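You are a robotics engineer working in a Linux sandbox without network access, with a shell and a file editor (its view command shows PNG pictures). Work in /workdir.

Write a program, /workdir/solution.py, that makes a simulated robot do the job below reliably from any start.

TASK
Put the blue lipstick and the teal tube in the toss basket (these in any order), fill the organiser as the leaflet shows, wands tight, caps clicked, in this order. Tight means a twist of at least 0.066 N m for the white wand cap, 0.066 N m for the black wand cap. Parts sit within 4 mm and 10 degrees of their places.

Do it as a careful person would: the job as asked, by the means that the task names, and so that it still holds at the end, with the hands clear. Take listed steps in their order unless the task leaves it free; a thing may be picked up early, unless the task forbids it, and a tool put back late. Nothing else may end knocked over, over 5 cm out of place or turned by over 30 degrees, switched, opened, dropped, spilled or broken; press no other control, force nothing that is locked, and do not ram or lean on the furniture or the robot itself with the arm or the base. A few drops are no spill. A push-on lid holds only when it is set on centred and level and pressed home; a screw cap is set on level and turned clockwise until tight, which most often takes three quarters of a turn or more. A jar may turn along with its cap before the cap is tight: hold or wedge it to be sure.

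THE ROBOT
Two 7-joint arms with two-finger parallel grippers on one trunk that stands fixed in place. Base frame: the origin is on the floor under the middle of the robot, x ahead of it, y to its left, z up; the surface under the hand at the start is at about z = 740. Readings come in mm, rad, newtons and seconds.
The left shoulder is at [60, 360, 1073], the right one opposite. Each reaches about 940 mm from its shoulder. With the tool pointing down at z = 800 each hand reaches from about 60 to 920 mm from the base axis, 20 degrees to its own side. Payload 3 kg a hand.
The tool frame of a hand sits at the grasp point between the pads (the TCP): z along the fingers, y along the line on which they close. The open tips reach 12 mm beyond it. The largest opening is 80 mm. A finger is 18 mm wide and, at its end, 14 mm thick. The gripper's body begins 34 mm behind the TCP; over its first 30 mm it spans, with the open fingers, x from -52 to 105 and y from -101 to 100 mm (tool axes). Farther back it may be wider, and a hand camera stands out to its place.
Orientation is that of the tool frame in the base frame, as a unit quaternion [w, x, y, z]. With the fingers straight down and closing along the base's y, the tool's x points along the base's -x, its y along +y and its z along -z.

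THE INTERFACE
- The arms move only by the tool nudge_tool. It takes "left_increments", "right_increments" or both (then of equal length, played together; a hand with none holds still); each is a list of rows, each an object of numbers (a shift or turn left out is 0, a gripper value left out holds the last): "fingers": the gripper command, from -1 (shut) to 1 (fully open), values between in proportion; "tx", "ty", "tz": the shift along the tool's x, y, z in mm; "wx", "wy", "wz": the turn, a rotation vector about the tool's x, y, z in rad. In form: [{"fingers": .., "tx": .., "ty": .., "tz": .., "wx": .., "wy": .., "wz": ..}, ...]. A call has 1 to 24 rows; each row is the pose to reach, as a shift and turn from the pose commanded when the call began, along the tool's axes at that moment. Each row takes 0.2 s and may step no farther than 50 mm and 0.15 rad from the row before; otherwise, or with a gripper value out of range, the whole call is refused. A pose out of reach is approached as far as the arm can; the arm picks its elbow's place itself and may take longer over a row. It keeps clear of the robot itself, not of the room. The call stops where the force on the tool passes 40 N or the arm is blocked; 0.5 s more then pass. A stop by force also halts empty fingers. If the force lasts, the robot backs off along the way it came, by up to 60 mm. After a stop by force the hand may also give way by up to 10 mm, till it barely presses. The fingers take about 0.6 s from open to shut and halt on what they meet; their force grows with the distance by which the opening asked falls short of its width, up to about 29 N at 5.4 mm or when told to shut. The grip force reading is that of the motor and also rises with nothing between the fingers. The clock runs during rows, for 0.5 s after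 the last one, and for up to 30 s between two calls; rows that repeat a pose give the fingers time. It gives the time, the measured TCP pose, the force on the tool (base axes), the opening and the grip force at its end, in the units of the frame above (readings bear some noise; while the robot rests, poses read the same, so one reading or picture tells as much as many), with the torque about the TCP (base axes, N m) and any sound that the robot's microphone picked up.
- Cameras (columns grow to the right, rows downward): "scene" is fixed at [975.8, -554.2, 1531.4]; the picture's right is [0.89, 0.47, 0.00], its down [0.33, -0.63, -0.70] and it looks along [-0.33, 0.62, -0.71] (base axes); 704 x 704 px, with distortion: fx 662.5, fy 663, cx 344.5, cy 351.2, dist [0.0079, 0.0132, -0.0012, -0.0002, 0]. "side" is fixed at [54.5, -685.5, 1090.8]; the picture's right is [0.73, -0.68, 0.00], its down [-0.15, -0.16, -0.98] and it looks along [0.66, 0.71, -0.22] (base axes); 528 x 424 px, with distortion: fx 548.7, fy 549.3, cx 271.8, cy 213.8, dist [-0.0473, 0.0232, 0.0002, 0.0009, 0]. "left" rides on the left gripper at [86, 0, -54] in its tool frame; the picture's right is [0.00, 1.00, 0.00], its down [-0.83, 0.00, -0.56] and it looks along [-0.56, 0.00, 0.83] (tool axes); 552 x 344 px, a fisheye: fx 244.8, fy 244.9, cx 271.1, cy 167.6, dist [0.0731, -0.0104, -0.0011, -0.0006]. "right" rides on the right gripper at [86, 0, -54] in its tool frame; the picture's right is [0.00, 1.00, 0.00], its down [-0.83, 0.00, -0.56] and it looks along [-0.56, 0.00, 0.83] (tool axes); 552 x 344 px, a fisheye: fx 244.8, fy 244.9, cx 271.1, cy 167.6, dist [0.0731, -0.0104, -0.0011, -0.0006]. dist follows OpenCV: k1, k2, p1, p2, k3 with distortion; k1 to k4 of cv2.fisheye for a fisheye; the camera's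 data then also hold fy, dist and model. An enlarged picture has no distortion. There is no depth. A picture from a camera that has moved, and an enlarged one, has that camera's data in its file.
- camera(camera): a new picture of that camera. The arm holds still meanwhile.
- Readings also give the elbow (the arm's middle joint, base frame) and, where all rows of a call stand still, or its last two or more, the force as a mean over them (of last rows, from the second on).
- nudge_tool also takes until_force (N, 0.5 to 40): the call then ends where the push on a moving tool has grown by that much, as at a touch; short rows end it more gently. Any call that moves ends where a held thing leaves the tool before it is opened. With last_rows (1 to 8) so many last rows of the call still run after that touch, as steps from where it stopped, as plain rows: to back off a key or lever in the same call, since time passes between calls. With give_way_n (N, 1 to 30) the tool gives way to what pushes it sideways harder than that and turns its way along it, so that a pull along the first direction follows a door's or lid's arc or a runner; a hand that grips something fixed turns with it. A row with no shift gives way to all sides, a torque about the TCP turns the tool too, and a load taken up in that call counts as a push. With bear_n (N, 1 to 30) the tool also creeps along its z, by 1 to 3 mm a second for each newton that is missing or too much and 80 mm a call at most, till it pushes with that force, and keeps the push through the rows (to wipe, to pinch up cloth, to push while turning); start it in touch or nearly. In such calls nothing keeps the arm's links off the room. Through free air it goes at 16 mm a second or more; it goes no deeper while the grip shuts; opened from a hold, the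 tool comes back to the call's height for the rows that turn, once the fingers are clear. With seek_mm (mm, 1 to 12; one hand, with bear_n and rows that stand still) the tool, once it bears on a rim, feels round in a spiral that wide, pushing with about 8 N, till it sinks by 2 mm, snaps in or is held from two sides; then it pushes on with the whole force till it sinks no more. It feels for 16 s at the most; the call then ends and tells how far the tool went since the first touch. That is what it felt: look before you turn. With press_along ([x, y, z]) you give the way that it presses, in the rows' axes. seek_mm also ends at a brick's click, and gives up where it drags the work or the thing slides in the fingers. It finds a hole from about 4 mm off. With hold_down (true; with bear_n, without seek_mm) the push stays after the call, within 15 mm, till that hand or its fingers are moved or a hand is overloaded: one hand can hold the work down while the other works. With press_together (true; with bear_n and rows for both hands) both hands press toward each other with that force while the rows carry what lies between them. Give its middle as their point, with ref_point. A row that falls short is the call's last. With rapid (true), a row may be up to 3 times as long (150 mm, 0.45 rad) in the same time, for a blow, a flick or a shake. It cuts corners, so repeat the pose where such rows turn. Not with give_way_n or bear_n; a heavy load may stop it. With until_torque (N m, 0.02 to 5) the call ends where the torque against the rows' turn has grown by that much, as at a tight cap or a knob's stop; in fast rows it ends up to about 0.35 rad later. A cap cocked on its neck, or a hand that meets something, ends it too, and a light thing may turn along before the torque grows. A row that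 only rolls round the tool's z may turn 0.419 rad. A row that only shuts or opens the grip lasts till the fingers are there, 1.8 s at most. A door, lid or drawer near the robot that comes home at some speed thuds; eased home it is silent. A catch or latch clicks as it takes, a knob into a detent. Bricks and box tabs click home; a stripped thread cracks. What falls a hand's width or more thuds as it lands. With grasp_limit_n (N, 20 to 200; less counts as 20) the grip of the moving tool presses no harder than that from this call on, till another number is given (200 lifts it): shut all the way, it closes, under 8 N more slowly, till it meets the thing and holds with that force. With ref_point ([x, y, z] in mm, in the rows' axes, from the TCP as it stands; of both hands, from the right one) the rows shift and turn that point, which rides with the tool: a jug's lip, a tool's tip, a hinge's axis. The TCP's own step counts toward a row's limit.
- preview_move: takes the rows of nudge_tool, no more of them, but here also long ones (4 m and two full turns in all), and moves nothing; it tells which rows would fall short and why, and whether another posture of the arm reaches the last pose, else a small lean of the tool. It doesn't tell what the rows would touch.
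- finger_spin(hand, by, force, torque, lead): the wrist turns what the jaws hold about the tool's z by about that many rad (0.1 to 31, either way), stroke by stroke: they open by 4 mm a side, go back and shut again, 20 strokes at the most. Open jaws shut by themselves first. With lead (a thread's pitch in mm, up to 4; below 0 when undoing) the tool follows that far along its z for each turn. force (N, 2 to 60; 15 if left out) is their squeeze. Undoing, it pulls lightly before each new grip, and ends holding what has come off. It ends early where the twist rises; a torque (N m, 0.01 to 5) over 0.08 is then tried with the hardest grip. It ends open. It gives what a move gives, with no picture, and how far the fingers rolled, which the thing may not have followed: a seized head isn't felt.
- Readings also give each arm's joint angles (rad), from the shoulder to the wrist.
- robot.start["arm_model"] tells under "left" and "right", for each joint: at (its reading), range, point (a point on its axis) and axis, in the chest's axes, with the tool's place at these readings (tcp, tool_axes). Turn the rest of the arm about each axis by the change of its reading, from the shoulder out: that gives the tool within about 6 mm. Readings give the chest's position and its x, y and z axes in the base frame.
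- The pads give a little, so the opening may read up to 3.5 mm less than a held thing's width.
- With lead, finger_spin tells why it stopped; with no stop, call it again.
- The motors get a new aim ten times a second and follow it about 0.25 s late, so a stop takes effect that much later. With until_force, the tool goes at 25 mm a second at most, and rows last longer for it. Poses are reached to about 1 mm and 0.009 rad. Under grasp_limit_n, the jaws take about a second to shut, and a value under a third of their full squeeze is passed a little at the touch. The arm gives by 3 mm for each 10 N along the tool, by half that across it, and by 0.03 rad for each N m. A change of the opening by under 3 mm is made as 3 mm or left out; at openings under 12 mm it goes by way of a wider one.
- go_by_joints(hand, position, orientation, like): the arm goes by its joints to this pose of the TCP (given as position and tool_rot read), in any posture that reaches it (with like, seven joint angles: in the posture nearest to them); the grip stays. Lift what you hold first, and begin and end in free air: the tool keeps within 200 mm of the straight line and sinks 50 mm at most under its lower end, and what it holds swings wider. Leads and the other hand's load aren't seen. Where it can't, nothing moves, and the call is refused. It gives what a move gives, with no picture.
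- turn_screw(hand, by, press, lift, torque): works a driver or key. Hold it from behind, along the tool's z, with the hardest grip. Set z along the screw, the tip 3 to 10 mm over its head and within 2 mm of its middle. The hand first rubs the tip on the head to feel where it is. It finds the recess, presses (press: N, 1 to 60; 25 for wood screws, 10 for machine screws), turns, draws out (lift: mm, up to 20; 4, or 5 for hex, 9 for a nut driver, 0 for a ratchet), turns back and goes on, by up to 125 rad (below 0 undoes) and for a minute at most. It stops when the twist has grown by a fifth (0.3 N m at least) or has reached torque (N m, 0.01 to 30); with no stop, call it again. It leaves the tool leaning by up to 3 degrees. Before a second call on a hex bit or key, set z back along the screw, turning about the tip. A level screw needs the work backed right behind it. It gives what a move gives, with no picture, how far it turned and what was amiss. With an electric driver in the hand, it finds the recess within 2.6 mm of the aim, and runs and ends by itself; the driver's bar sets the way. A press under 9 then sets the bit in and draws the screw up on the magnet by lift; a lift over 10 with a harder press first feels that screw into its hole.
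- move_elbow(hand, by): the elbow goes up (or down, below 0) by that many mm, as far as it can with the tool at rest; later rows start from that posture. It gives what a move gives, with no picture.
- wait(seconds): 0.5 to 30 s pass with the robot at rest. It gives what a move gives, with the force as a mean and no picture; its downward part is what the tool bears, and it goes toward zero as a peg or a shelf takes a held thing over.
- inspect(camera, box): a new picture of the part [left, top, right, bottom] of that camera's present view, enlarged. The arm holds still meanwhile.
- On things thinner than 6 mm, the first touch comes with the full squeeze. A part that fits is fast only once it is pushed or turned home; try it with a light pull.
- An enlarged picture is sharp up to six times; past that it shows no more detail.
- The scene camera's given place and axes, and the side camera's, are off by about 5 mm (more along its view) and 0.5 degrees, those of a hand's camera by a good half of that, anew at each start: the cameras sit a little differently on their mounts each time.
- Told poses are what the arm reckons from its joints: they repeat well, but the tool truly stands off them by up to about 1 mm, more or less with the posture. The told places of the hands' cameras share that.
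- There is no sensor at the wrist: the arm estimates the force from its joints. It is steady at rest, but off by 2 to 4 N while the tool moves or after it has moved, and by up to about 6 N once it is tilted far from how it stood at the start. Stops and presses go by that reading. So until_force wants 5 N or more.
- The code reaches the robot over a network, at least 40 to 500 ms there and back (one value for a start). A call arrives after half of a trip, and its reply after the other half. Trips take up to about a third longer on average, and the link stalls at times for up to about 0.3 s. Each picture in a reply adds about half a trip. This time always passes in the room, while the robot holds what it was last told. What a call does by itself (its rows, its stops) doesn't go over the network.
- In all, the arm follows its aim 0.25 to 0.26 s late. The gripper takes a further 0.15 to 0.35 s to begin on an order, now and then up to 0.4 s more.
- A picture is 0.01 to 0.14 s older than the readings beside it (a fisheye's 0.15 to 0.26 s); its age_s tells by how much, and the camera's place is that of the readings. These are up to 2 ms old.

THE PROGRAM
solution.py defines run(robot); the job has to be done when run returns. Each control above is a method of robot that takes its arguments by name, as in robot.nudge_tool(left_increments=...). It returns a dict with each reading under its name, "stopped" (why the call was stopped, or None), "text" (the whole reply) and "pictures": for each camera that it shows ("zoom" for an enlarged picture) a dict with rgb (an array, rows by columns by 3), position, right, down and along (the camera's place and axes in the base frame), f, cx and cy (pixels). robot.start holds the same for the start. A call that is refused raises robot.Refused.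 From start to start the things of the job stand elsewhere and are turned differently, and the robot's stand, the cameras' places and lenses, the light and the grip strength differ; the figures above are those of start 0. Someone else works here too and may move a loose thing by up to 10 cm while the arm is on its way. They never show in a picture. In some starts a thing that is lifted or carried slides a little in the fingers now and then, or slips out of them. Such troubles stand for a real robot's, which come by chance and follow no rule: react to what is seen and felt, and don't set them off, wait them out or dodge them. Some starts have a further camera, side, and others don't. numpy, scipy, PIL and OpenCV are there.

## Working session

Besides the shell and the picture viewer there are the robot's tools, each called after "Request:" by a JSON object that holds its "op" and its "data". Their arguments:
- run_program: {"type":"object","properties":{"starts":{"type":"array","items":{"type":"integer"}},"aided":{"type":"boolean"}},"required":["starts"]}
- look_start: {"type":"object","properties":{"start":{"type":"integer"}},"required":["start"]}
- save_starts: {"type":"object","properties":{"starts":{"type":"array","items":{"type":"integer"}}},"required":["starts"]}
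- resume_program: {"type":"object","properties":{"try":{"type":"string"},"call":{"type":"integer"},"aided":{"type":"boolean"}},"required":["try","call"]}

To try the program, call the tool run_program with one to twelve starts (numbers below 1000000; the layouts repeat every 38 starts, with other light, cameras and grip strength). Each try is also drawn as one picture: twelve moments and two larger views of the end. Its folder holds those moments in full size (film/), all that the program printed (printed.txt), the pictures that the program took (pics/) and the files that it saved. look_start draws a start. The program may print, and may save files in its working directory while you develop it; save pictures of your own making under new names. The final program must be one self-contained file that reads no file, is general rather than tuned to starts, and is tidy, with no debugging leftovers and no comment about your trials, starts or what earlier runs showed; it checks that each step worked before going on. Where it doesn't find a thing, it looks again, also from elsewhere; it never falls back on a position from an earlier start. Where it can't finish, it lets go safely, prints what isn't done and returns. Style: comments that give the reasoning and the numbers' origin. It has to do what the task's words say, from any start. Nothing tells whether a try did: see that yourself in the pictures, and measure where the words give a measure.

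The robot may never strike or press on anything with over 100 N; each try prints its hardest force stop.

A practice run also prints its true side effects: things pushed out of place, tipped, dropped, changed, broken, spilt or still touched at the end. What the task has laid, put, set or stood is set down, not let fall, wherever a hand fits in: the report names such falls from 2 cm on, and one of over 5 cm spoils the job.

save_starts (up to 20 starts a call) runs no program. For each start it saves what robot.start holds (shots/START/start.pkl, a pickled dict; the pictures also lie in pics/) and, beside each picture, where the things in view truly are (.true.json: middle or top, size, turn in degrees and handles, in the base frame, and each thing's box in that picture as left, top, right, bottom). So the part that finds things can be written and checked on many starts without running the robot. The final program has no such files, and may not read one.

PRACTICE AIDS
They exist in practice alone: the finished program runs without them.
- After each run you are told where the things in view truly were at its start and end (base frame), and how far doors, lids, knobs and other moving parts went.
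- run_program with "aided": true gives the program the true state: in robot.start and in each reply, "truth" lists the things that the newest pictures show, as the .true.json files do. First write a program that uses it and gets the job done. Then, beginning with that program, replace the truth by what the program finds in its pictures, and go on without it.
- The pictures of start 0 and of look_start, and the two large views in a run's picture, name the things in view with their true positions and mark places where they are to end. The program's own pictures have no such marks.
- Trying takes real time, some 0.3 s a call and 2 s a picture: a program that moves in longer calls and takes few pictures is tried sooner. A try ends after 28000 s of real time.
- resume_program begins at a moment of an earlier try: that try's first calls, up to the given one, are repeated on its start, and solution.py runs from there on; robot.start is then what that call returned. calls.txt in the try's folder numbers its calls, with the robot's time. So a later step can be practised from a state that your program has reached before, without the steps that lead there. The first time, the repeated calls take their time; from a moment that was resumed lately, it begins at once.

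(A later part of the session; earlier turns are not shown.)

```bash
cd /workdir; cat src/f_job.py
```

```text
# ----------------------------------------------------------------------------- the job
# Where the hands look from, as (x, y, yaw) at 260 over the table. Between them they see every
# part of the table from several sides, and past the hand's own fingers.
SURVEY = {'left': ((470, 130, 0), (700, 130, 0), (750, 330, -90), (750, 330, 90), (700, 440, 0), (470, 440, 0)),
          'right': ((470, -270, 0), (700, -270, 0), (750, -150, -90), (750, -150, 90), (700, -30, 0), (470, -30, 0))}
TOUCH = 6    # N: the lightest touch that stands out of the force reading's noise
HIGH = 125   # a foot this far over the table passes over the filled organiser (111)
WOUND = 2.6  # rad: a joint this far round has too little left for the next move
PITCH = 2.4  # of the wands' thread
PLAY = 18    # a bottle can turn this far in its cell, either way
SURE = 0.48  # a survey shows about two thirds of a thing's edges, and a third by chance
FAINT = 0.41  # from close, chance gives up to this share
# Where a thing catches on a rim it is tried beside that place, in steps about as wide as its
# play: farther along the camera's sight, since a picture tells that direction least well.
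PROBES = ((0, 0), (0.9, 0), (-0.9, 0), (0.45, 0.8), (-0.45, -0.8), (0.45, -0.8), (-0.45, 0.8),
          (1.8, 0), (-1.8, 0), (0, 1.6), (0, -1.6), (2.7, 0), (-2.7, 0))


class Job:
    def __init__(self, robot):
        self.failures = Trouble, robot.Refused
        self.arms = [Arm(robot, hand) for hand in HANDS]
        self.active = self.arms[0]
        self.room = Room(self.arms)
        self.things = self.room.things
        self.unsure = True     # the table has to be looked over before the next step
        self.surveys = 0
        self.earlier = []      # the first survey, with all known things masked
        self.dragged = False
        self.seat = None       # the goal at which the held thing rests already
        self.doubted = set()   # the things whose place once didn't show from above it
        self.turned = dict.fromkeys(WANDS, 0.0)
        self.fastened = set()  # the wands that are tight and the caps that have clicked
        self.done = []

    # ------------------------------------------------------------------------- moving
    def try_way(self, arm, pose):
        """Tells whether the arm got there with its joints well clear of their ends."""
        try:
            arm.follow(self.room.way(arm, pose))
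        except Blocked:
            if arm.winding() < WOUND:
                raise
        return arm.winding() < WOUND

    def park(self, arm):
        if arm.pose.apart(arm.home) > 20 and not self.try_way(arm, arm.home):
            arm.rise_to(arm.home.position[2])
        if arm.winding() > 1.3:
            arm.unwind()

    def travel(self, arm, pose):
        """One arm works at a time, while the other waits at its home. An arm that has wound up
        goes by way of its home too, to unwind; with a load, only when it must."""
        for other in self.arms:
            if other is not arm:
                self.park(other)
        self.active = arm
        if arm.winding() > 1.5 and not arm.held and arm.pose.apart(pose) > 100:
            self.park(arm)
        if not self.try_way(arm, pose):
            self.park(arm)
            arm.follow(self.room.way(arm, pose))

    # ------------------------------------------------------------------------- finding
    def survey(self):
        """Pictures of the whole table, for each arm. Each survey is taken from other places."""
        shift = np.array(((0, 0), (-50, 55), (-25, -55))[self.surveys % 3])
        self.surveys += 1
        views = []
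        for arm in self.arms:
            arm.set_gap(80)
            taken = []
            for *place, yaw in SURVEY[arm.hand]:
                self.travel(arm, Pose(np.r_[place + shift, TABLE + 260], yaw, 0))
                taken.append(arm.look())
            arm.white = np.median([view.picture['rgb'][60:220:4, 100:450:4] for view in taken], (0, 1, 2))  # mostly table
            views.append([View(view.picture, view.tool, arm.white, arm.mount) for view in taken])
        return views

    def calibrate(self, arm, organiser):
        """Two low pictures at opposite yaws, and two high ones from either side."""
        line = (organiser.foot - arm.shoulder) * (1, 1, 0)
        over = organiser.foot - unit(line) * max(10, np.linalg.norm(line) - 730)
        views, spread = [], (60, 70, 80)[self.surveys % 3]
        for yaw, aside, height in ((-spread, 0, 200), (0, -spread, 260), (0, spread, 260), (spread, 0, 200)):
            self.travel(arm, Pose(over + aside * np.cross(Z, unit(line)) + height * Z, bearing(line) + yaw, 0))
            views.append(arm.zoom(organiser.skin, 8))
        arm.mount, organiser = calibrate(views, organiser)
        return facing_front(views, organiser)

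    def look_around(self, near):
        """Finds all things anew, the lost ones likeliest near that point. The first survey also
        calibrates the cameras."""
        surveys = self.survey()
        views, room = sum(surveys, []), self.room
        if 'organiser' not in self.things:
            _, organiser = find_big(views, 'organiser', 1)[0]
            for arm, taken in reversed(list(zip(self.arms, surveys))):
                organiser = self.calibrate(arm, organiser)
                for view in taken:
                    view.remount(arm.mount)
            room.update(organiser)
            room.leaflet = find_leaflet(views)
            room.sheet = leaflet_points(*room.leaflet)
            room.bases.update(dict.fromkeys(WANDS, 'stand'))
        for name in ('organiser', 'basket'):
            contents = [self.things[part] for part in room.contents(name)]
            room.renew(fit_big(views, name, self.things.get(name), contents))
        if room.bases.get('black wand cap') == 'stand':  # the stand is told by this cap, which leaves it last
            room.renew(find_stand(views, self.things['organiser'].foot, self.things.get('stand')))
        doubtful = self.find_loose(views)
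        for name, guesses in doubtful.items():
            room.clutter, room.clear = find_clutter(views, room.others(), room.leaflet)
            self.search(name, guesses, masked(views, room.others(), room.sheet), near)
        room.clutter, room.clear = find_clutter(views, room.others(), room.leaflet)
        if not self.earlier and all(name in self.things for name in ORDER):
            self.earlier = masked(views, room.others(), room.sheet)
        for view in self.earlier:
            view.images.clear()

    def find_loose(self, views):
        """Notes the loose things that clearly stand on the table. Returns the others, and any that
        was lost or lay, each with the poses that are worth a close look."""
        room = self.room
        lost = [name for name in room.last if name not in self.things or self.things[name].lying]
        doubtful = {name: [] for name in ORDER if name not in room.bases}
        for name in doubtful:
            room.forget(name)
        places = open_places(views, room.others(), room.leaflet)
        for name, (score, body) in find_standing(views, [name for name in doubtful if name not in WANDS], places).items():
            fit = fit_resting(nearest(views, body.foot), body, room.others(), 4, spin=180)
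            if score > 0.15 and fit.quality > SURE and name not in lost:
                room.update(fit.body)
                del doubtful[name]
            elif score > 0.15:
                doubtful[name].append(fit.body)
        return doubtful

    def looks_at(self, name, point, points, count, margin=12):
        """Enlarged pictures of the points, from up to `count` sides."""
        for _, arm, pose in itertools.islice(self.room.lookouts(name, point), count):
            self.travel(arm, pose)
            yield arm.zoom(points, margin)

    def in_basket(self, name, needed):
        """Whether that many of three looks show the thing's colour on the basket's floor, over a
        tenth of the area of the lipstick's end."""
        basket = self.things['basket']
        seen = (area_in_basket(view, name, basket) > 30 for view in self.looks_at('basket', basket.middle, basket.skin, 3))
        return needed in itertools.accumulate(seen)

    def search(self, name, guesses, views, near):
        """Looks from close at the guesses, at the places where the thing would hardly show in a
        survey, and wherever its colour has newly appeared. The best fit wins."""
        room, part = self.room, telling_part(name)
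        if name in TOSS and name in room.last and self.in_basket(name, 2):
            return room.admit(room.goal(name, 'basket').body(name))
        known = [goal.body(name) for goal in room.places(name)] + ([room.last[name]] if name in room.last else [])
        spots = itertools.islice(colour_spots(views, self.earlier, name, near), 4)
        leads = [(body.point((part.z0 + part.z1) / 2 * Z), [body]) for body in guesses + known] + [(spot, []) for spot in spots]
        leads.sort(key=lambda lead: any(body in known and not body.lying and np.linalg.norm((body.foot - near)[:2]) > 120
                                        for body in lead[1]))
        box = (15 + 0.7 * KINDS[name].parts[-1].z1) * np.array([X, Y, -X, -Y, Z / 2, -Z / 4])
        best = Fit(None, FAINT, [])
        for spot, poses in leads:
            close = list(self.looks_at(name, spot, spot + box, 4))
            if len(close) > 1:
                best = max(best, fit_anyhow(close, name, spot, poses, room.others(), room.sheet), key=lambda fit: fit.quality)
            if best.quality > SURE + 0.04:
                break
        if best.body:
            room.admit(best.body)

    def examine(self, view, name, reach, spin=4):
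        """Fits a resting thing in a close picture, and notes its place. A thing in a cell keeps
        the yaw that the jaws gave it, which is truer than what shows of it there."""
        old, others = self.things[name], self.room.others(name) + [arm.load() for arm in self.arms if arm.held]
        if len(visible_edges(view, old, others)[0]) < 0.4 * len(old.edges(view.eye)[0]):
            raise Hidden(f'the {name} is hidden')
        spin *= self.room.bases.get(name) != 'organiser'
        body, quality, _ = fit_resting([view], old, others, reach, spin, head_start=0.1 * (spin < 45))
        shift, needed = body.middle - old.middle, 0.2 if name == 'organiser' else 0.35  # its thin lines blur sooner
        if quality < needed or np.linalg.norm(shift) > 1.5 * reach + 1:
            raise Trouble(f'the {name} is not seen where it was')
        # Seen at a slope under 1, a mm of error in height makes more than a mm along the sight.
        sight = old.middle - view.eye
        along = unit(sight * (1, 1, 0))
        trust = min(1, (sight[2] / (sight @ along)) ** 2)
        self.room.update(body.moved((trust - 1) * (shift @ along) * along))
        return self.things[name]

    def locate(self, name, reach, spin=180):
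        """Goes to look at the thing, from up to three sides. A loose one that isn't there is lost."""
        body = self.things[name]
        for view in self.looks_at(name, body.middle, body.skin, 3, 30):
            with contextlib.suppress(Trouble):
                return self.examine(view, name, reach, spin)
        if name in self.room.loose():
            self.room.forget(name)
        raise Trouble(f'the {name} is not seen where it was')

    def examine_load(self, arm, view):
        load = arm.load()
        fit = fit_held(view, load, self.room.others(), arm.pose.position)
        if fit.quality < 0.2:
            raise Trouble(f'the {load.name} is not seen in the hand')
        arm.hold(fit.body)

    # ------------------------------------------------------------------------- taking
    def approach(self, name, plan, gap):
        """Hovers over a planned pose, and returns it as corrected by a last close look."""
        (_, arm, pose), body = plan, self.things[name]
        arm.set_gap(gap)
        self.travel(arm, pose.at_height(body.skin[:, 2].max() + 25))
        with contextlib.suppress(Hidden):
            self.examine(arm.zoom(body.skin, 15), name, 4)
        seen = self.things[name]
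        spin = wrap(seen.yaw - body.yaw)
        return Pose(seen.foot + turn(Z, spin) @ (pose.position - body.foot), pose.yaw + spin, pose.tilt)

    def grip(self, name, plan, gap=None, force=200):
        """Comes straight down on the thing by touch, shuts the jaws on it with at most that force,
        and tells whether they are on its flats."""
        arm = plan.arm
        if not arm:
            raise Trouble(f'no hand can get at the {name}')
        gap = gap or opening(self.things[name], plan.pose)
        pose = self.approach(name, plan, gap)
        arm.go(pose.at_height(arm.pose.position[2] - 2))
        arm.go(pose, step=5, until_force=TOUCH + 2)
        arm.set_gap(0, grasp_limit_n=force)
        arm.settle()
        if not 3 < arm.gap < gap - 4:
            raise Trouble(f'the jaws shut to {arm.gap:.0f} mm on the {name}')
        square = arm.grasp(self.things[name])
        self.seat = self.room.goal(name, BASES[name]) if self.room.bases.get(name) == BASES[name] else None
        self.room.forget(name)
        return square

    def move(self, name, leg):
        """Carries the thing over the leg that the function `leg` plans for it."""
        self.locate(name, 8)
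        goal, plan = leg(name)
        square = self.grip(name, plan, force=20 if name == 'teal tube' else 200)  # the tube is soft
        arm = plan.arm
        arm.rise_to(arm.pose.position[2] + (55 if name in WANDS else 20))  # gently off the table, or out of the stand
        self.put(arm, goal if square or goal.base in (None, 'basket') else self.room.resting_place(name))

    def clear_way(self, name, cost_of):
        for blocker in self.room.blockers(name, cost_of):
            self.move(blocker, self.room.aside)

    def drag_organiser(self):
        plan, gap, shift = self.room.best_hook()
        arm, pose = plan.arm, self.approach('organiser', plan, gap)
        for offset in PROBES:
            arm.go(pose.shifted(turn(Z, pose.yaw) @ (*offset, 14)))
            arm.slide((pose.position[2] - arm.pose.position[2]) * Z, 1.5, until_force=TOUCH)
            if arm.pose.position[2] < pose.position[2] + 3:
                break
        else:
            raise Trouble('the fingers do not go into the cells')
        self.dragged, start = True, arm.pose.position
        arm.slide(shift, 3)
        self.room.update(self.things['organiser'].moved((arm.pose.position - start) * (1, 1, 0)))
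        arm.slide(-1.5 * unit(shift), 1)  # off the cells' walls
        arm.rise_to(pose.position[2] + 40)
        self.locate('organiser', 8, spin=12)

    def push(self, name):
        plan, shift = self.room.best_push(name)
        if not plan.arm:
            raise Trouble(f'no hand can get at the {name}')
        arm, pose = plan.arm, self.approach(name, plan, 0)
        arm.go(pose, step=5, until_force=TOUCH + 2)
        arm.slide(shift, 4, until_force=TOUCH + 2)
        self.room.update(self.things[name].moved((arm.pose.position - pose.position) * (1, 1, 0) - 8 * unit(shift)))
        arm.slide(-4 * unit(shift), 2)
        arm.rise_to(TABLE + 130)

    # ------------------------------------------------------------------------- putting
    def over(self, arm, goal, yaw, height):
        """Brings the held thing over the goal as it is to rest, with its foot at that height."""
        pose = holding(arm.held, goal.foot, yaw if goal.yaw is None else yaw + wrap(goal.yaw - yaw, 90), goal.lying)
        rise = height - goal.foot[2]
        above = pose.shifted(rise * Z)
        if pose.tilt > 0 and height >= TABLE + HIGH:  # back along the fingers, the camera sees the goal better
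            back, points = rise * (pose.axes[:, 2] / pose.axes[2, 2] - Z), self.room.obstacles()
            poses = [above.shifted(share * back) for share in (1, 0.5)]
            above = next((p for p in poses if self.room.cost(arm, p, arm.gap, points, goal.foot) < math.inf), above)
        self.travel(arm, above)

    def aim(self, arm, base, reach):
        """Looks at the held thing and at what takes it in one picture, and tells whether that was
        seen. A bottle or a lipstick that doesn't show is taken to be in the middle of its cell."""
        view = arm.zoom(np.vstack([arm.load().skin, self.things[base].skin]), 10 + 2 * reach)
        if base != 'basket':  # there a few mm don't matter
            self.examine_load(arm, view)
        with contextlib.suppress(Trouble):
            self.examine(view, base, reach)
            return True
        if base in CELLS:
            with contextlib.suppress(Trouble):
                self.examine(view, 'organiser', reach, spin=0)
                self.room.update(resting(base, self.room.goal(base, 'organiser').foot, self.things[base].yaw))
                return True
        return False

    def lower(self, arm, goal, offset):
        """Steers the held thing's foot down the goal's line, in short steps while it enters, and
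        stops at a touch. Returns how far above the goal that was. Each step takes out half of
        the sideways error, as the arm's own scatter makes up the other half."""
        target, free = goal.foot + turn(Z, arm.pose.yaw) @ (*offset, 0), arm.force
        for step in range(20):
            left = target - arm.load().foot
            above = arm.load().foot[2] - goal.entry
            if goal.base in (None, 'basket') or above < -5:
                arm.slide((left[2] - 8) * Z, 3, until_force=TOUCH)
                break
            reply = arm.slide(np.r_[left[:2] * (0.5 if step else 1), -max(2.5, above / 3)], 1.5, until_force=TOUCH)
            if reply['stopped'] or arm.force - free > TOUCH:  # a short call can end before its stop acts
                break
        return arm.load().foot[2] - goal.foot[2]

    def put(self, arm, goal):
        name, base = arm.held.name, self.things.get(goal.base)
        pose = self.room.best_place(arm, arm.held, goal).pose
        if not pose:
            raise Trouble(f'the hand has no room to put the {name}')
        hover = 9 + (base.foot[2] + base.height if base else goal.foot[2] + 20)
        if goal.base not in (None, 'stand'):
            self.over(arm, goal, pose.yaw, TABLE + HIGH)
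            # If a new survey has vouched for the place since it was missed, touch will have to do.
            if not self.aim(arm, goal.base, 8) and name not in self.doubted:
                self.doubted.add(name)
                raise Trouble(f'the {goal.base} is not seen where it was')
            if goal.base != 'basket':
                self.over(arm, self.room.goal(name, goal.base), pose.yaw, hover)
                self.aim(arm, goal.base, 3)
            goal = self.room.goal(name, goal.base, goal.lying)
        self.over(arm, goal, pose.yaw, hover)
        arm.clicked = False
        for offset in PROBES:
            above = self.lower(arm, goal, offset)
            if goal.base in (None, 'basket') and above < 28:  # it may have slid, or stand on the other
                break
            if above < -6:
                raise Trouble(f'the {name} meets nothing at its place')
            if above < 8:  # every rim is 20 or more above its floor
                break
            arm.rise_to(arm.pose.position[2] + max(3, goal.entry + 6 - arm.load().foot[2]))
        else:
            raise Trouble(f'the {name} stays {above:.0f} mm above its place')
        self.seat = goal
        if name in CAPS and base:
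            self.click(arm)
        self.release(arm, goal)

    def release(self, arm, goal):
        """Lets go, draws the fingers straight up, and checks in a picture that the thing stays."""
        load, arm.held = arm.load(), None
        body = self.things[load.name] = goal._replace(foot=(*load.foot[:2], goal.foot[2]), yaw=load.yaw).body(load.name)
        if goal.base:
            self.room.bases[load.name] = goal.base
        arm.set_gap(arm.gap + 1 + RELEASE)
        arm.rise_to(max(body.skin[:, 2].max(), goal.entry) + 28)
        if goal.base != 'basket':
            with contextlib.suppress(Trouble):
                return self.examine(arm.zoom(body.skin, 15), load.name, 3)
        self.check(load.name)

    def check(self, name):
        """Makes sure that the thing is where it is believed to be, and forgets it if not."""
        try:
            if self.room.bases.get(name) != 'basket':
                return self.locate(name, 3)
            if not self.in_basket(name, 1):
                raise Trouble(f'the {name} is not seen in the basket')
        except Trouble:
            self.room.forget(name)
            raise

    # ------------------------------------------------------------------------- fastening
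    def click(self, arm):
        """Presses a cap home. Its catch takes under 24 N; 40 N would stop the arm."""
        for force in (20, 28):
            if not arm.clicked:
                arm.slide(-14 * Z, 1.5, until_force=force)
        if not arm.clicked:
            raise Trouble(f'the {arm.held.name} did not click')
        self.fastened.add(arm.held.name)

    def press(self, name):
        """For a cap that came to sit on its lipstick without a click."""
        plan = self.room.best_grip(self.things[name], self.room.goal(name, CAPS[name]))
        self.grip(name, plan)
        plan.arm.clicked = False
        self.click(plan.arm)
        self.release(plan.arm, self.seat)

    def stroke(self, arm, sweep):
        """Turns the held cap clockwise by up to `sweep`, and tells whether it came tight: then the
        bottle turns along until its cell stops it, and is turned back square afterwards.
        The twist read is off by up to 0.2 N m, so 0.3 is asked for, twice at the same angle. At
        about 0.4 the square cap pries the jaws apart instead, a mm for every 5 degrees."""
        start, foot, gap, wall = arm.pose, arm.load().foot, arm.gap, -math.inf

        def turned():
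            return start.yaw - arm.pose.yaw

        def roll(to, **options):
            angles = np.linspace(turned(), to, int(abs(to - turned()) / 3) + 3)
            poses = [holding(arm.held, foot - PITCH * angle / 360 * Z, start.yaw - angle) for angle in angles]
            return arm.relative(poses[0], poses[1:], **options)['stopped']

        arm.slide(-0.7 * Z, 1)  # a light push, so that the thread takes
        for _ in range(30):
            end = max(sweep, wall + 6)
            if turned() > end - 2:
                break
            stopped = roll(min(turned() + 20, end), until_torque=0.3)
            pried = max(arm.gap - gap, 0)
            met = turned() - 5 * pried
            if pried > 1 or stopped and abs(met - wall) < 2.5:
                roll(met - PLAY)
                return True
            if stopped and met > wall:
                wall = met
                roll(wall - 8)
        return False

    def tighten(self, name):
        """The thread takes a turn and a half. A stop long before that is tried with a new grip."""
        stops = 0
        while self.turned[name] < 1100:
            plan, sweep = self.room.best_stroke(self.things[name], self.active)
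            self.grip(name, plan, KINDS[name].width + REGRIP, force=20)
            arm, yaw = plan.arm, plan.arm.pose.yaw
            stops = stops + 1 if self.stroke(arm, sweep) else 0
            self.turned[name] += max(yaw - arm.pose.yaw, 20)
            self.release(arm, self.seat._replace(foot=self.seat.foot - PITCH * min(self.turned[name] / 360, 1.5) * Z))
            if stops > (self.turned[name] < 450):
                return self.fastened.add(name)
        raise Trouble(f'the {name} turns without coming tight')

    # ------------------------------------------------------------------------- the whole
    def prepare(self):
        """Drags the organiser nearer, once, if the hands could hardly work where it stands, and
        sets aside what they could hardly get at later."""
        if not self.dragged and self.room.organiser_is_awkward():
            self.clear_way('organiser', lambda room: room.best_hook()[0].cost)
            if self.room.best_hook()[0].arm:
                self.drag_organiser()
        for name in self.room.hemmed_in():
            self.clear_way(name, lambda room: room.aside(name)[1].cost)
            self.move(name, self.room.aside)

    def bring(self, name):
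        for _ in range(5):
            if name not in self.things:
                raise Trouble(f'the {name} is not found')
            if self.room.bases.get(name) == BASES[name]:
                break
            self.clear_way(name, lambda room: room.route(name)[1].cost)
            if self.things[name].lying and self.room.route(name)[1].cost == math.inf:
                self.clear_way(name, lambda room: room.best_push(name)[0].cost)
                self.push(name)
            self.move(name, self.room.route)
        else:
            raise Trouble(f'the {name} does not get to its place')
        if name in WANDS and name not in self.fastened:
            self.tighten(name)
        if name in CAPS and name not in self.fastened:
            self.press(name)

    def clear_hand(self):
        """Leaves the hand empty and above everything. A thing that has reached its place stays
        there, since it may be fast already; any other is set down."""
        arm = self.active
        with contextlib.suppress(Trouble):  # it may turn out here that the hand is empty
            arm.settle()
        if not arm.held:
            arm.set_gap(max(arm.gap + RELEASE, 24))
            return arm.rise_to(TABLE + 200)
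        if self.seat:
            return self.release(arm, self.seat)
        arm.rise_to(TABLE + 200)
        name, upright = arm.held.name, abs(tilt_for(arm.held.axes[:, 2])) < MAX_TILT
        self.put(arm, self.room.resting_place(name) if upright else self.room.free_spot(name, lying=True))

    def persist(self, step, *name):
        """Tries a step until the same has gone wrong four times, and tells whether it worked."""
        troubles = []
        while len(troubles) < 12 and all(troubles.count(text) < 4 for text in troubles):
            try:
                if self.unsure:
                    near = self.active.pose.position
                    self.clear_hand()
                    self.look_around(near)
                self.unsure = False
                step(*name)
                return True
            except self.failures as trouble:
                print(f'Looking again: {trouble}.')
                troubles.append(str(trouble))
                if isinstance(trouble, Blocked):
                    self.active.snags.append(self.active.pose)
                self.unsure = True
        return False

    def work(self):
        """The steps have an order, so the first that can't be done ends the work."""
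        self.persist(self.prepare)
        for name in ORDER:
            if not self.persist(self.bring, name):
                break
            self.done.append(name)

    def withdraw(self):
        """Leaves both hands empty and at home. What can't be put anywhere else is set down
        straight below the hand, by touch."""
        arm = self.active
        with contextlib.suppress(*self.failures):
            self.clear_hand()
        with contextlib.suppress(*self.failures):
            if arm.held:
                arm.slide((TABLE - 10 - arm.load().foot[2]) * Z, 10, until_force=TOUCH)
                arm.held = None
                self.clear_hand()
            for arm in self.arms:
                self.park(arm)


def run(robot):
    job = Job(robot)
    try:
        job.work()
    finally:
        job.withdraw()
        missing = [name for name in ORDER if name not in job.done]
        print(f"Not done: {', '.join(missing)}." if missing else 'All is in its place.')
```

```bash
cd /workdir; cat src/z_dev.py; cat build.py; cat t45.py; wc mock.py; cat lg.py
```

```text
# ============================================================ development tail (not in the final program)
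import pickle,time,traceback,os,random
EXTRA=[]
np.set_printoptions(precision=1,suppress=True,linewidth=200)
def log(*a): print(*a,file=open('log.txt','a'))
TN={'gold cap':'gold lipstick cap','black cap':'black lipstick cap','red cap':'red lipstick cap','gold lipstick':'gold satin lipstick','black lipstick':'black satin lipstick','red lipstick':'red satin lipstick','green lipstick':'green satin lipstick','organiser':'marble organiser','basket':'toss basket'}
class Spy:
    def __init__(s,r): s.r=r; s.start=r.start; s.Refused=r.Refused; s.n=0; s.T={t['name']:t for t in r.start.get('truth',[])}; s.clock=0; s.hook=None; s.inh=None; s.drop=None; s.drops=[]; s.rnd=random.Random(int(r.start['left_position'][0]*1000+r.start['pictures']['left']['rgb'].sum()))
    def __getattr__(s,k):
        def call(**a):
            if s.hook: s.hook()
            r=None
            if k=='nudge_tool' and s.drop:
                key=[x for x in a if 'incr' in x][0]; rows=a[key]; arm=s.job.arms[key[0]=='r']
                if arm.held and 'fingers' not in rows[0] and not s.job.seat and arm.load().foot[2]>755:
                    at=[i for i in range(len(rows)) if s.rnd.random()<s.drop(arm.held.name)][:1]
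                    if at:
                        i=at[0]; rows=[dict(x) for x in (rows+rows[-1:]*3)[:min(24,i+4)]]; rows[max(0,i-1)]['fingers']=(arm.gap+6)/40-1
                        s.r.nudge_tool(**{key:rows}); r=s.r.nudge_tool(**{key:[{'fingers':-1},{},{}]}); r['stopped']='the held thing left the tool'; s.drops.append(arm.held.name)
                        log('  DROP #%d'%s.n,arm.held.name,'row',i,'of',len(a[key]),'from foot',arm.load().foot,'to hand',r[arm.hand+'_position'])
            r=r or getattr(s.r,k)(**a); s.n+=1; s.clock=r.get('clock',s.clock)
            ex=[l for l in r['text'].split('\n') if l.startswith(('heard','stopped')) or 'short' in l]
            if k=='nudge_tool':
                h='left' if 'left_increments' in a else 'right'; rows=a[h+'_increments']; o={x:y for x,y in a.items() if 'incr' not in x}
                log('      #%d %s %d rows'%(s.n,h[0],len(rows)),o or '','f=%.2f'%rows[0]['fingers'] if 'fingers' in rows[0] else '',r[h+'_position'],'y%.0f'%(bearing(Rotation.from_quat(np.roll(r[h+'_tool_rot'],-1)).as_matrix()[:,1])-90),'F',r[h+'_ft_force'],'M',r[h+'_moment'][2],'gap',r[h+'_finger_gap'],'J %.1f %.1f %.1f %.1f e%d'%(*np.array(r[h+'_joint angles'])[[0,2,4,6]],r[h+'_elbow'][2]),[e[:70] for e in ex] or '')
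            elif k=='go_by_joints': log('  unwind #%d'%s.n,a['hand'],r[a['hand']+'_joint angles'],ex)
            elif ex: log('      #%d'%s.n,k,ex)
            for t in r.get('truth',[]):
                o=s.T.get(t['name']); c=lambda t:np.array(t.get('centre') or t['top'])
                if o and (np.linalg.norm(c(o)-c(t))>3 or abs(o.get('tilt',0)-t.get('tilt',0))>3) and not any(a.held and TN.get(a.held.name,a.held.name)==t['name'] for a in s.job.arms):
                    log('   !! #%d moved'%s.n,t['name'],c(o),'->',c(t),'tilt',t.get('tilt'),'yaw',t['yaw'])
                s.T[t['name']]=t
                for A in s.job.arms:
                    if A.held and TN.get(A.held.name,A.held.name)==t['name'] and A.hand+'_position' in r:
                        R=Rotation.from_quat(np.roll(r[A.hand+'_tool_rot'],-1)).as_matrix(); p=(c(t)-r[A.hand+'_position'])@R
                        if s.inh and s.inh[0]==t['name'] and np.linalg.norm(p-s.inh[1])>2:
                            log('   ~~ #%d slid'%s.n,t['name'],(p-s.inh[1])@A.held.axes,'tilt',t.get('tilt'),'expected %.0f'%np.degrees(np.arccos(np.clip((R@A.held.axes)[2,2],-1,1))),'foot z %.0f'%(r[A.hand+'_position']+R@A.held.foot)[2],'held %.0fs'%(s.clock-s.inh[2])); s.inh=t['name'],p,s.inh[2]
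                        elif not s.inh or s.inh[0]!=t['name']: s.inh=t['name'],p,s.clock
            if not any(A.held for A in s.job.arms): s.inh=None
            return r
        return call
    def vs(s,b):
        t=s.T.get(TN.get(b.name,b.name))
        if not t: return ''
        c=np.array(t.get('centre') or t['top']); m=b.point(b.height/2*Z) if 'centre' in t else b.foot
        s.err=np.abs(m-c).max()
        return 'err %s dyaw %.0f ttilt %s'%(m-c,wrap(b.yaw-t['yaw'],b.kind.period or 1e-9),t.get('tilt'))
_run=run
def run(robot):
    spy=Spy(robot); kept=[]
    def keep(tag,view,bodies,others):
        p=dict(view.picture); p['rgb']=cv2.imencode('.jpg',p['rgb'],[1,97])[1]
        kept.append(dict(tag=tag,n=spy.n,pic=p,tool=view.tool,white=view.white,eye=view.eye,axes=view.axes,bodies=[(b.name,b.foot,b.axes) for b in bodies],others=[(b.name,b.foot,b.axes) for b in others],T=dict(spy.T)))
    def wrap_(cls,name,before=None,after=None):
        f=getattr(cls,name); static=isinstance(cls.__dict__[name],staticmethod)
        def g(*a,**k):
            if before: before(*a,**k)
            r=f(*a,**k)
            if after: after(r,*a,**k)
            return r
        setattr(cls,name,staticmethod(g) if static else g)
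    G=globals(); fe=G['fit_resting']; last=[]
    def fit_edges_(views,body,others,*a,**k):
        f=fe(views,body,others,*a,**k); last.append((body,f)); return f
    G['fit_resting']=fit_edges_
    fh=G['fit_held']
    def fit_held_(view,load,*a):
        f=fh(view,load,*a); last.append((load,f)); return f
    G['fit_held']=fit_held_
    def tried(name):
        f=getattr(Job,name)
        def g(job,*a,**k):
            last.clear(); view=[x for x in a if isinstance(x,View)][0]
            try: return f(job,*a,**k)
            finally:
                for b,x in last: log('    #%d'%spy.n,name,b.name,'q %.2f'%x.quality,'shift',x.body.foot-b.foot,spy.vs(x.body))
                if last: keep(name,view,[last[0][0]]+[x.body for b,x in last],job.room.others())
        setattr(Job,name,g)
    tried('examine'); tried('examine_load')
    P=lambda p:'%s %s yaw %.0f tilt %.0f cost %.1f'%(p.arm.hand,p.pose.position,p.pose.yaw,p.pose.tilt,p.cost) if p.arm else 'none'
    wrap_(Job,'__init__',lambda j,r:setattr(spy,'job',j))
    wrap_(Job,'bring',lambda j,n:log('== #%d t=%.0f'%(spy.n,spy.clock),n))
    wrap_(Job,'grip',lambda j,n,p,*a,**k:log('  grip',n,P(p)),lambda r,j,n,p,*a,**k:log('  gripped',r,p.arm.gap))
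    wrap_(Job,'put',lambda j,arm,g:log('  put to',g.base,g.foot,'lying'*g.lying))
    wrap_(Job,'push',lambda j,n:log('  push',n),lambda r,j,n:log('  pushed',spy.vs(j.things[n])))
    wrap_(Job,'drag_organiser',lambda j:log('  drag',j.things['organiser'].foot),lambda r,j:log('  dragged',j.things['organiser'].foot,spy.vs(j.things['organiser'])))
    wrap_(Room,'renew',lambda room,f:log('  renew',f.body.name,'q %.2f'%f.quality,spy.vs(f.body)))
    wrap_(Job,'lower',after=lambda r,j,arm,goal,off:log('  lower',off,'above %.1f'%r,'tip off',(arm.load().foot-goal.foot)[:2],'yaw %.0f tilt %.0f'%arm.pose[1:],spy.vs(arm.load())))
    wrap_(Job,'stroke',after=lambda r,j,arm,sw:log('  stroke done',r,'yaw %.0f'%arm.pose.yaw,'tip z %.1f'%arm.load().foot[2]))
    ab=G['area_in_basket']; G['area_in_basket']=lambda *a:(lambda r:(log('  basket area',a[1],r),r)[1])(ab(*a))
    def saveviews(r,j):
        if j.surveys>1:
            for v in sum(r,[]): keep('survey%d'%j.surveys,v,[],j.room.others())
    wrap_(Job,'survey',after=saveviews)
    wrap_(Job,'calibrate',after=lambda r,j,arm,o:log('  mount',arm.hand,arm.mount,spy.vs(r)))
    wrap_(Job,'look_around',after=lambda r,j,v:log('  found',j.room.leaflet[0],'missing',[n for n in ORDER if n not in j.things],[(n,j.room.bases.get(n),'lean %.0f'%b.lean,spy.vs(b)) for n,b in j.things.items() if spy.vs(b) and (b.lying or spy.err>4)]))
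    wrap_(Job,'search',lambda j,n,g,*a:log('  search',n,len(g),spy.T.get(TN.get(n,n))),lambda r,j,n,*a:log('  searched',n,j.room.bases.get(n),spy.vs(j.things[n]) if n in j.things else 'NOT FOUND'))
    fa=G['fit_anyhow']
    def fa_(views,name,spot,guesses,others,sheet):
        f=fa(views,name,spot,guesses,others,sheet); log('    #%d anyhow'%spy.n,name,spot,len(guesses),'q %.2f'%f.quality,'lean %.0f'%f.body.lean,f.body.middle,spy.vs(f.body))
        for v in views: keep('anyhow',v,[f.body],others)
        return f
    G['fit_anyhow']=fa_
    wrap_(Trouble,'__init__',lambda t,m:log('  TROUBLE #%d'%spy.n,m)) if '__init__' in Trouble.__dict__ else setattr(Trouble,'__init__',lambda t,m:log('  TROUBLE #%d'%spy.n,m))
    t0=time.time()
    for f in EXTRA: f(spy,keep)
    try: _run(spy)
    except Exception as e: log(traceback.format_exc()); print('EXC',repr(e)[:200])
    j=spy.job; print('done %d/15'%len(j.done),'calls',spy.n,'real %.0f cpu %.0f'%(time.time()-t0,time.process_time())); log('END done',len(j.done),spy.n,spy.clock)
    log('FINAL',[(n,t.get('centre'),t['yaw'],t.get('tilt')) for n,t in spy.T.items()])
    pickle.dump(kept,open('kept.pkl','wb'))
import glob,sys
src=''.join(open(f).read() for f in sorted(glob.glob('/workdir/src/[a-y]_*.py')))
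open('/workdir/sol.py','w').write(src)
if len(sys.argv)>1:
    open('/workdir/solution.py','w').write(src+''.join(open('/workdir/src/'+f).read() for f in sys.argv[1:] if f!='final'))
"""mock with dumps of the rooms in which no grip was found"""
from mock import *
g=Job.grip
def grip(j,name,plan,*a,**k):
    if not plan.arm and not getattr(j,'dumped',0):
        j.dumped=1; b=j.things[name]
        print('   NOGRIP',name,b.foot.round(),'yaw %.0f lean %.0f'%(b.yaw,b.lean),sorted((round(o.distance(b.skin).min()),o.name) for o in j.room.others(name))[:3],'sheet %.0f'%b.distance(j.room.sheet).min())
        pickle.dump((N,name,{n:(o.foot,o.axes) for n,o in j.things.items()},dict(j.room.bases)),open('/workdir/v/nogrip%d.pkl'%N,'wb'))
        raise SystemExit
    return g(j,name,plan,*a,**k)
Job.grip=grip
for N in map(int,sys.argv[1:]):
    try: go(N,0.2,0.03,False)
    except SystemExit: pass
  125   733 10351 mock.py
import sys,re
# lg.py run from to [all]
L=open('/workdir/runs/%s/log.txt'%sys.argv[1]).read().split('\n'); a,b=int(sys.argv[2]),int(sys.argv[3]); n=0
for l in L:
    m=re.search(r'#(\d+)',l)
    if m: n=int(m.group(1))
    if a<=n<=b and (len(sys.argv)>4 or not l.startswith('      #') or 'heard' in l) and not l.startswith(('FINAL','  File','    ~','    ^')):
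        print(re.sub(r'\s+',' ',l.replace("{'until_force': ",'uf').replace('the force on the tool changed by as much','TOUCH').replace('stopped in ',''))[:190])
```

```bash
cd /workdir; cat mock.py
```

```text
"""Dry run of the job logic: kinematic robot, true vision.  mock.py [-s slip-prob] [-m move-prob] [-v] starts"""
import sys,time,pickle,random,traceback,numpy as np
import sol; from sol import *
from dev import truth,start
from off import tbodies
LL=pickle.load(open('/workdir/leaflets.pkl','rb'))
class Refused(Exception): pass
class V:
    def __init__(s,p,tool,*a): s.picture=p; s.tool=tool; s.images={}; s.eye=tool[0]+tool[1]@EYE
    def remount(s,m): pass
    def without(s,h): return s
    def project(s,p): return np.full(np.shape(p)[:-1]+(2,),100.)
    def shows(s,p): return np.ones(np.shape(p)[:-1],bool)
class Fake:
    Refused=Refused
    def __init__(s,n,slip,move,rnd):
        s.start=start(n%38); s.rnd=rnd; s.slip=slip; s.move=move; B=s.B=tbodies(truth(n%38)); s.calls=0; s.events=[]; s.grips=[]; s.grabbed=0
        B['stand']=Body('stand',B['white wand cap'].point((22.5,0,-12)),B['white wand cap'].axes); B['black wand cap']=wand_in(B['stand'],'black wand cap')
        s.leaflet=(LL[n%38][n%38 in(7,13,15,22,25,26,28)][0],np.eye(3)); s.sheet=leaflet_points(*s.leaflet); s.first=dict(B)
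        s.P={h:np.array(s.start[h+'_position'],float) for h in HANDS}; s.R={h:np.diag([-1.,1,-1]) for h in HANDS}; s.gap={h:80. for h in HANDS}; s.held={}; s.turned={}; s.snapped=set(); s.tight=set()
        s.pic={'rgb':np.full((344,552,3),150,np.uint8)}
    def reply(s,stopped=None,text=''):
        s.calls+=1; r={'stopped':stopped,'text':text,'pictures':{'zoom':s.pic,'left':s.pic,'right':s.pic}}
        for h in HANDS: r.update({h+'_position':s.P[h].copy(),h+'_tool_rot':np.roll(Rotation.from_matrix(s.R[h]).as_quat(),1),h+'_finger_gap':s.gap[h],h+'_joint angles':[0.]*7,h+'_ft_force':[0,0,0],h+'_moment':[0,0,0]})
        return r
    def wait(s,**k): return s.reply()
    camera=inspect=wait
    def floor(s,b):
        if b.lying: return (TABLE+GIRTH+2,'basket') if s.B['basket'].distance(np.r_[b.middle[:2],TABLE+5])<0 else (TABLE+GIRTH,None)
        for n,o in s.B.items():
            if n==b.name: continue
            if b.name in WANDS and 'cream' in n and np.linalg.norm((o.foot-b.foot)[:2])<3: return o.foot[2]+SEAT-3.7*min(s.turned.get(b.name,0),540)/540,n
            if b.name in CAPS and 'lipstick' in n and np.linalg.norm((o.foot-b.foot)[:2])<3: return o.foot[2]+32,n
        for n,z in(('stand',12),('organiser',10),('basket',2)):
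            if s.B[n].distance(np.r_[b.foot[:2],TABLE+5])<0: return TABLE+z,n
        return TABLE,None
    def spot(s,b,r):
        for _ in range(200):
            p=np.r_[b.foot[:2]+[s.rnd.uniform(-r,r),s.rnd.uniform(-r,r)],TABLE]; c=resting(b.name,p,s.rnd.uniform(-180,180),b.lying)
            if p[0]>350 and not under_leaflet(s.leaflet,c.skin,0).any() and all(o.distance(c.skin).min()>1 for n,o in s.B.items() if n!=b.name): return c
    def nudge_tool(s,left_increments=None,right_increments=None,until_force=None,until_torque=None,grasp_limit_n=None):
        h='left' if left_increments else 'right'; rows=left_increments or right_increments; P0,R0=s.P[h].copy(),s.R[h].copy(); text=''; assert 1<=len(rows)<=24
        arm=s.job.arms[HANDS.index(h)]
        for row in rows:
            P=P0+R0@[row.get(k,0) for k in('tx','ty','tz')]; R=R0@Rotation.from_rotvec([row.get(k,0) for k in('wx','wy','wz')]).as_matrix()
            assert np.linalg.norm(P-s.P[h])<=50 and Rotation.from_matrix(R.T@s.R[h]).magnitude()<=.15,'row too long'
            if 'fingers' in row:
                assert -1<=row['fingers']<=1; g=40*(row['fingers']+1)
                if h in s.held and g>s.gap[h]:
                    b=s.B[s.held.pop(h).name]; z,base=s.floor(b)
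                    if b.foot[2]-z>3: s.events.append('DROP %s %.0f'%(b.name,b.foot[2]-z))
                    s.B[b.name]=resting(b.name,(*b.foot[:2],z-GIRTH*b.lying),b.yaw,b.lying) if b.name!='stand' else b
                if g==0 and h not in s.held:
                    n=min(s.B,key=lambda n:s.B[n].distance(P+5*R[:,2])+5*(n in('basket','organiser','stand')))
                    if s.B[n].distance(P+5*R[:,2])<4:
                        b=s.B[n]; s.held[h]=Body(n,(b.foot-P)@R,R.T@b.axes); g=b.kind.width-.6; s.grabbed=s.calls; s.grips.append(n)
                        s.lose=s.calls+s.rnd.randint(3,6) if s.rnd.random()<s.slip and s.floor(b)[1] in(None,'stand') else -1
                    else: s.events.append('MISS')
                if g or h not in s.held: s.gap[h]=g
            stop=None
            if h in s.held:
                H=s.held[h]; b=Body(H.name,P+R@H.foot,R@H.axes); z,base=s.floor(b); old=s.B[H.name]
                if H.name in WANDS and base and 'cream' in base and b.foot[2]<z+3:
                    s.turned[H.name]=s.turned.get(H.name,0)+wrap(old.yaw-b.yaw)
                    if s.turned[H.name]>558: s.tight.add(H.name); stop='torque' if until_torque else None
                elif b.foot[2]<z-1.5 and not until_force: s.events.append('RAM '+H.name)
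                if b.foot[2]<z and until_force:
                    P=P+(z-b.foot[2])*Z; b=b.moved((z-b.foot[2])*Z); stop='touch'
                    if H.name in CAPS and base and until_force>15 and H.name not in s.snapped: text='heard: snap'; s.snapped.add(H.name)
                s.B[H.name]=b
                if H.name=='stand':
                    for w in WANDS:
                        if old.distance(s.B[w].foot)<0: s.B[w]=wand_in(b,w)
                if s.calls==s.lose:
                    del s.held[h]; s.gap[h]=0; s.B[H.name]=s.spot(resting(H.name,b.foot,0,True),70) or s.spot(resting(H.name,b.foot,0,True),150); stop='the held thing left the tool'; s.events.append('slip '+H.name)
            hooked=h not in s.held and s.B['organiser'].distance(s.P[h]+10*R[:,2])<0 or h not in s.held and s.B['organiser'].distance(P+10*R[:,2])<0
            if hooked and abs(P[2]-s.P[h][2])<.3:
                s.B['organiser']=s.B['organiser'].moved((P-s.P[h])*(1,1,0))
                for n,o in s.B.items():
                    if n!='organiser' and s.B['organiser'].distance(o.skin).min()<0: s.events.append('DRAGHIT '+n)
            s.P[h],s.R[h]=P,R
            pose=Pose(P,arm.pose.yaw+wrap(bearing(R[:,1])-90-arm.pose.yaw),math.degrees(math.atan2(-R[2,0],-R[2,2])))
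            if arm.stretch(pose)>722 or abs(arm.twist(pose))>170: s.events.append('REACH %d %d'%(arm.stretch(pose),arm.twist(pose)))
            if P[2]<1010:
                me=s.held[h].name if h in s.held else None
                for n,o in s.B.items():
                    if n!=me and np.linalg.norm(o.foot-P)<300 and not(me=='stand' and n in WANDS) and not(n=='organiser' and not me and s.B[n].distance(P+14*R[:,2])<0 and not any(s.floor(b)[1]=='organiser' for k,b in s.B.items() if k in LOOSE)):
                        if clearances(pose,hand_boxes(s.gap[h]),o.skin).min()<-.5: s.events.append('HIT %s #%d box %d'%(n,s.calls-s.grabbed,clearances(pose,hand_boxes(s.gap[h]),o.skin).argmin()))
                        if me and n not in(s.floor(s.B[me])[1],'organiser' if me in WANDS or me in CAPS else '') and np.linalg.norm(o.foot-s.B[me].foot)<150 and o.distance(s.B[me].skin).min()<-.5 and not(n=='basket' and me in TOSS): s.events.append('LOADHIT '+n)
                if clearances(pose,hand_boxes(s.gap[h]),s.sheet).min()<-3: s.events.append('HIT leaflet')
            if stop: return s.reply(stop,text)
        return s.reply(None,text)
def stub(F):
    G=sol.__dict__; B=F.B
    def fit(views,body,others,reach,spin=4,head_start=0):
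        t=B[body.name]
        if F.move and len(views)==1 and reach==8 and body.name in LOOSE and F.floor(t)[1] is None and body.name not in [b.name for b in F.held.values()] and F.rnd.random()<F.move: t=B[body.name]=F.spot(t,70) or t; F.events.append('moved '+t.name)
        if body.kind.period and not t.lying and not body.lying: t=resting(t.name,t.foot,body.yaw+wrap(t.yaw-body.yaw,body.kind.period))
        return Fit(t,.8,[]) if np.linalg.norm(t.middle-body.middle)<1.4*reach and t.lying==body.lying else Fit(body,.1,[])
    grid=table_grid(np.arange(370,900,10.),np.arange(-350,500,10.)).reshape(-1,3); grid=grid[~under_leaflet(F.leaflet,grid,40)]
    G.update(View=V,fit_resting=fit,fit_held=lambda v,load,o,p:Fit(load,.8,[]),find_big=lambda v,n,k:[(1,B[n])],calibrate=lambda v,o:(np.zeros(6),o),facing_front=lambda v,o:o,
        find_stand=lambda *a:Fit(B['stand'],.8,[]),fit_big=lambda v,n,*a:Fit(B[n],.8,[]),fit_stand=lambda v,b,o,r:fit(v,b,o,r),find_leaflet=lambda v:F.leaflet,open_places=lambda *a:grid,colour_spots=lambda v,e,n,near:iter([B[n].middle]),fit_anyhow=lambda v,n,spot,*a:Fit(B[n],.8 if np.linalg.norm(spot-B[n].middle)<50 else .2,[]),
        find_standing=lambda v,names,*a:{n:(.6,B[n]) for n in names if not B[n].lying and F.floor(B[n])[1] is None},
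        find_clutter=lambda *a:(np.zeros((0,3)),grid),area_in_basket=lambda v,n,b:300*(F.floor(B[n])[1]=='basket'))
def go(n,slip,move,verbose):
    F=Fake(n,slip,move,random.Random(n)); stub(F); t0=time.time(); legs=[]
    init=Job.__init__; route=Room.route
    def i2(j,r): init(j,r); F.job=j
    def r2(room,name,*a):
        g,p=route(room,name,*a)
        if room is F.job.room and p.arm and (p.cost>4 or verbose): legs.append('%s>%s %s%d:%.1f'%(name,'lie' if g.lying else g.base,p.arm.hand[0],p.pose.tilt,p.cost))
        return g,p
    Job.__init__=i2; Room.route=r2; out=[]; sol.print=lambda *a:out.append(' '.join(map(str,a)))
    try: sol.run(F)
    except Trouble as e: out.append('END '+str(e))
    except Exception: out.append(traceback.format_exc()[-700:])
    finally: Job.__init__=init; Room.route=route
    ok=[x for x in ORDER if F.floor(F.B[x])[1]==BASES[x] and (x not in WANDS or x in F.tight) and (x not in CAPS or x in F.snapped)]
    off={x:round(np.linalg.norm(F.B[x].foot-F.first[x].foot)) for x in('stand','organiser') if np.linalg.norm(F.B[x].foot-F.first[x].foot)>2}
    print(n,'%d/15'%len(ok),F.calls,'calls %.0fs'%(time.time()-t0),off or '',list(dict.fromkeys(F.events))[:12],'extra',[g for g in dict.fromkeys(F.grips) if F.grips.count(g)>1 and g not in WANDS],list(dict.fromkeys(legs)),[o for o in dict.fromkeys(out) if 'slipped' not in o and 'not seen where' not in o and 'All is' not in o],flush=True)
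if __name__=='__main__':
    a=sys.argv[1:]; opt=lambda k:float(a.pop(a.index(k)+1)) if k in a else 0
    slip,move=opt('-s'),opt('-m')
    for n in a:
        if n[0]!='-': go(int(n),slip,move,'-v' in a)
```

```bash
cd /workdir; export OMP_NUM_THREADS=1; python build.py z_dev.py; (timeout 400 python mock.py 3 4 6 > o1.txt 2>&1 &) ; timeout 400 python mock.py 9 10 11 > o2.txt 2>&1; sleep 20; cat o1.txt o2.txt
```

```text
3 15/15 719 calls 87s  [] extra ['teal tube'] [] []
4 15/15 777 calls 87s  [] extra [] [] []
6 15/15 700 calls 48s  [] extra [] [] []
9 15/15 821 calls 107s  [] extra ['pink lip cream', 'purple lip cream'] ['purple lip cream>None r-10:4.2'] []
10 15/15 734 calls 61s  [] extra ['teal tube', 'blue lipstick'] [] []
11 15/15 717 calls 61s  [] extra ['blue lipstick'] [] []
```

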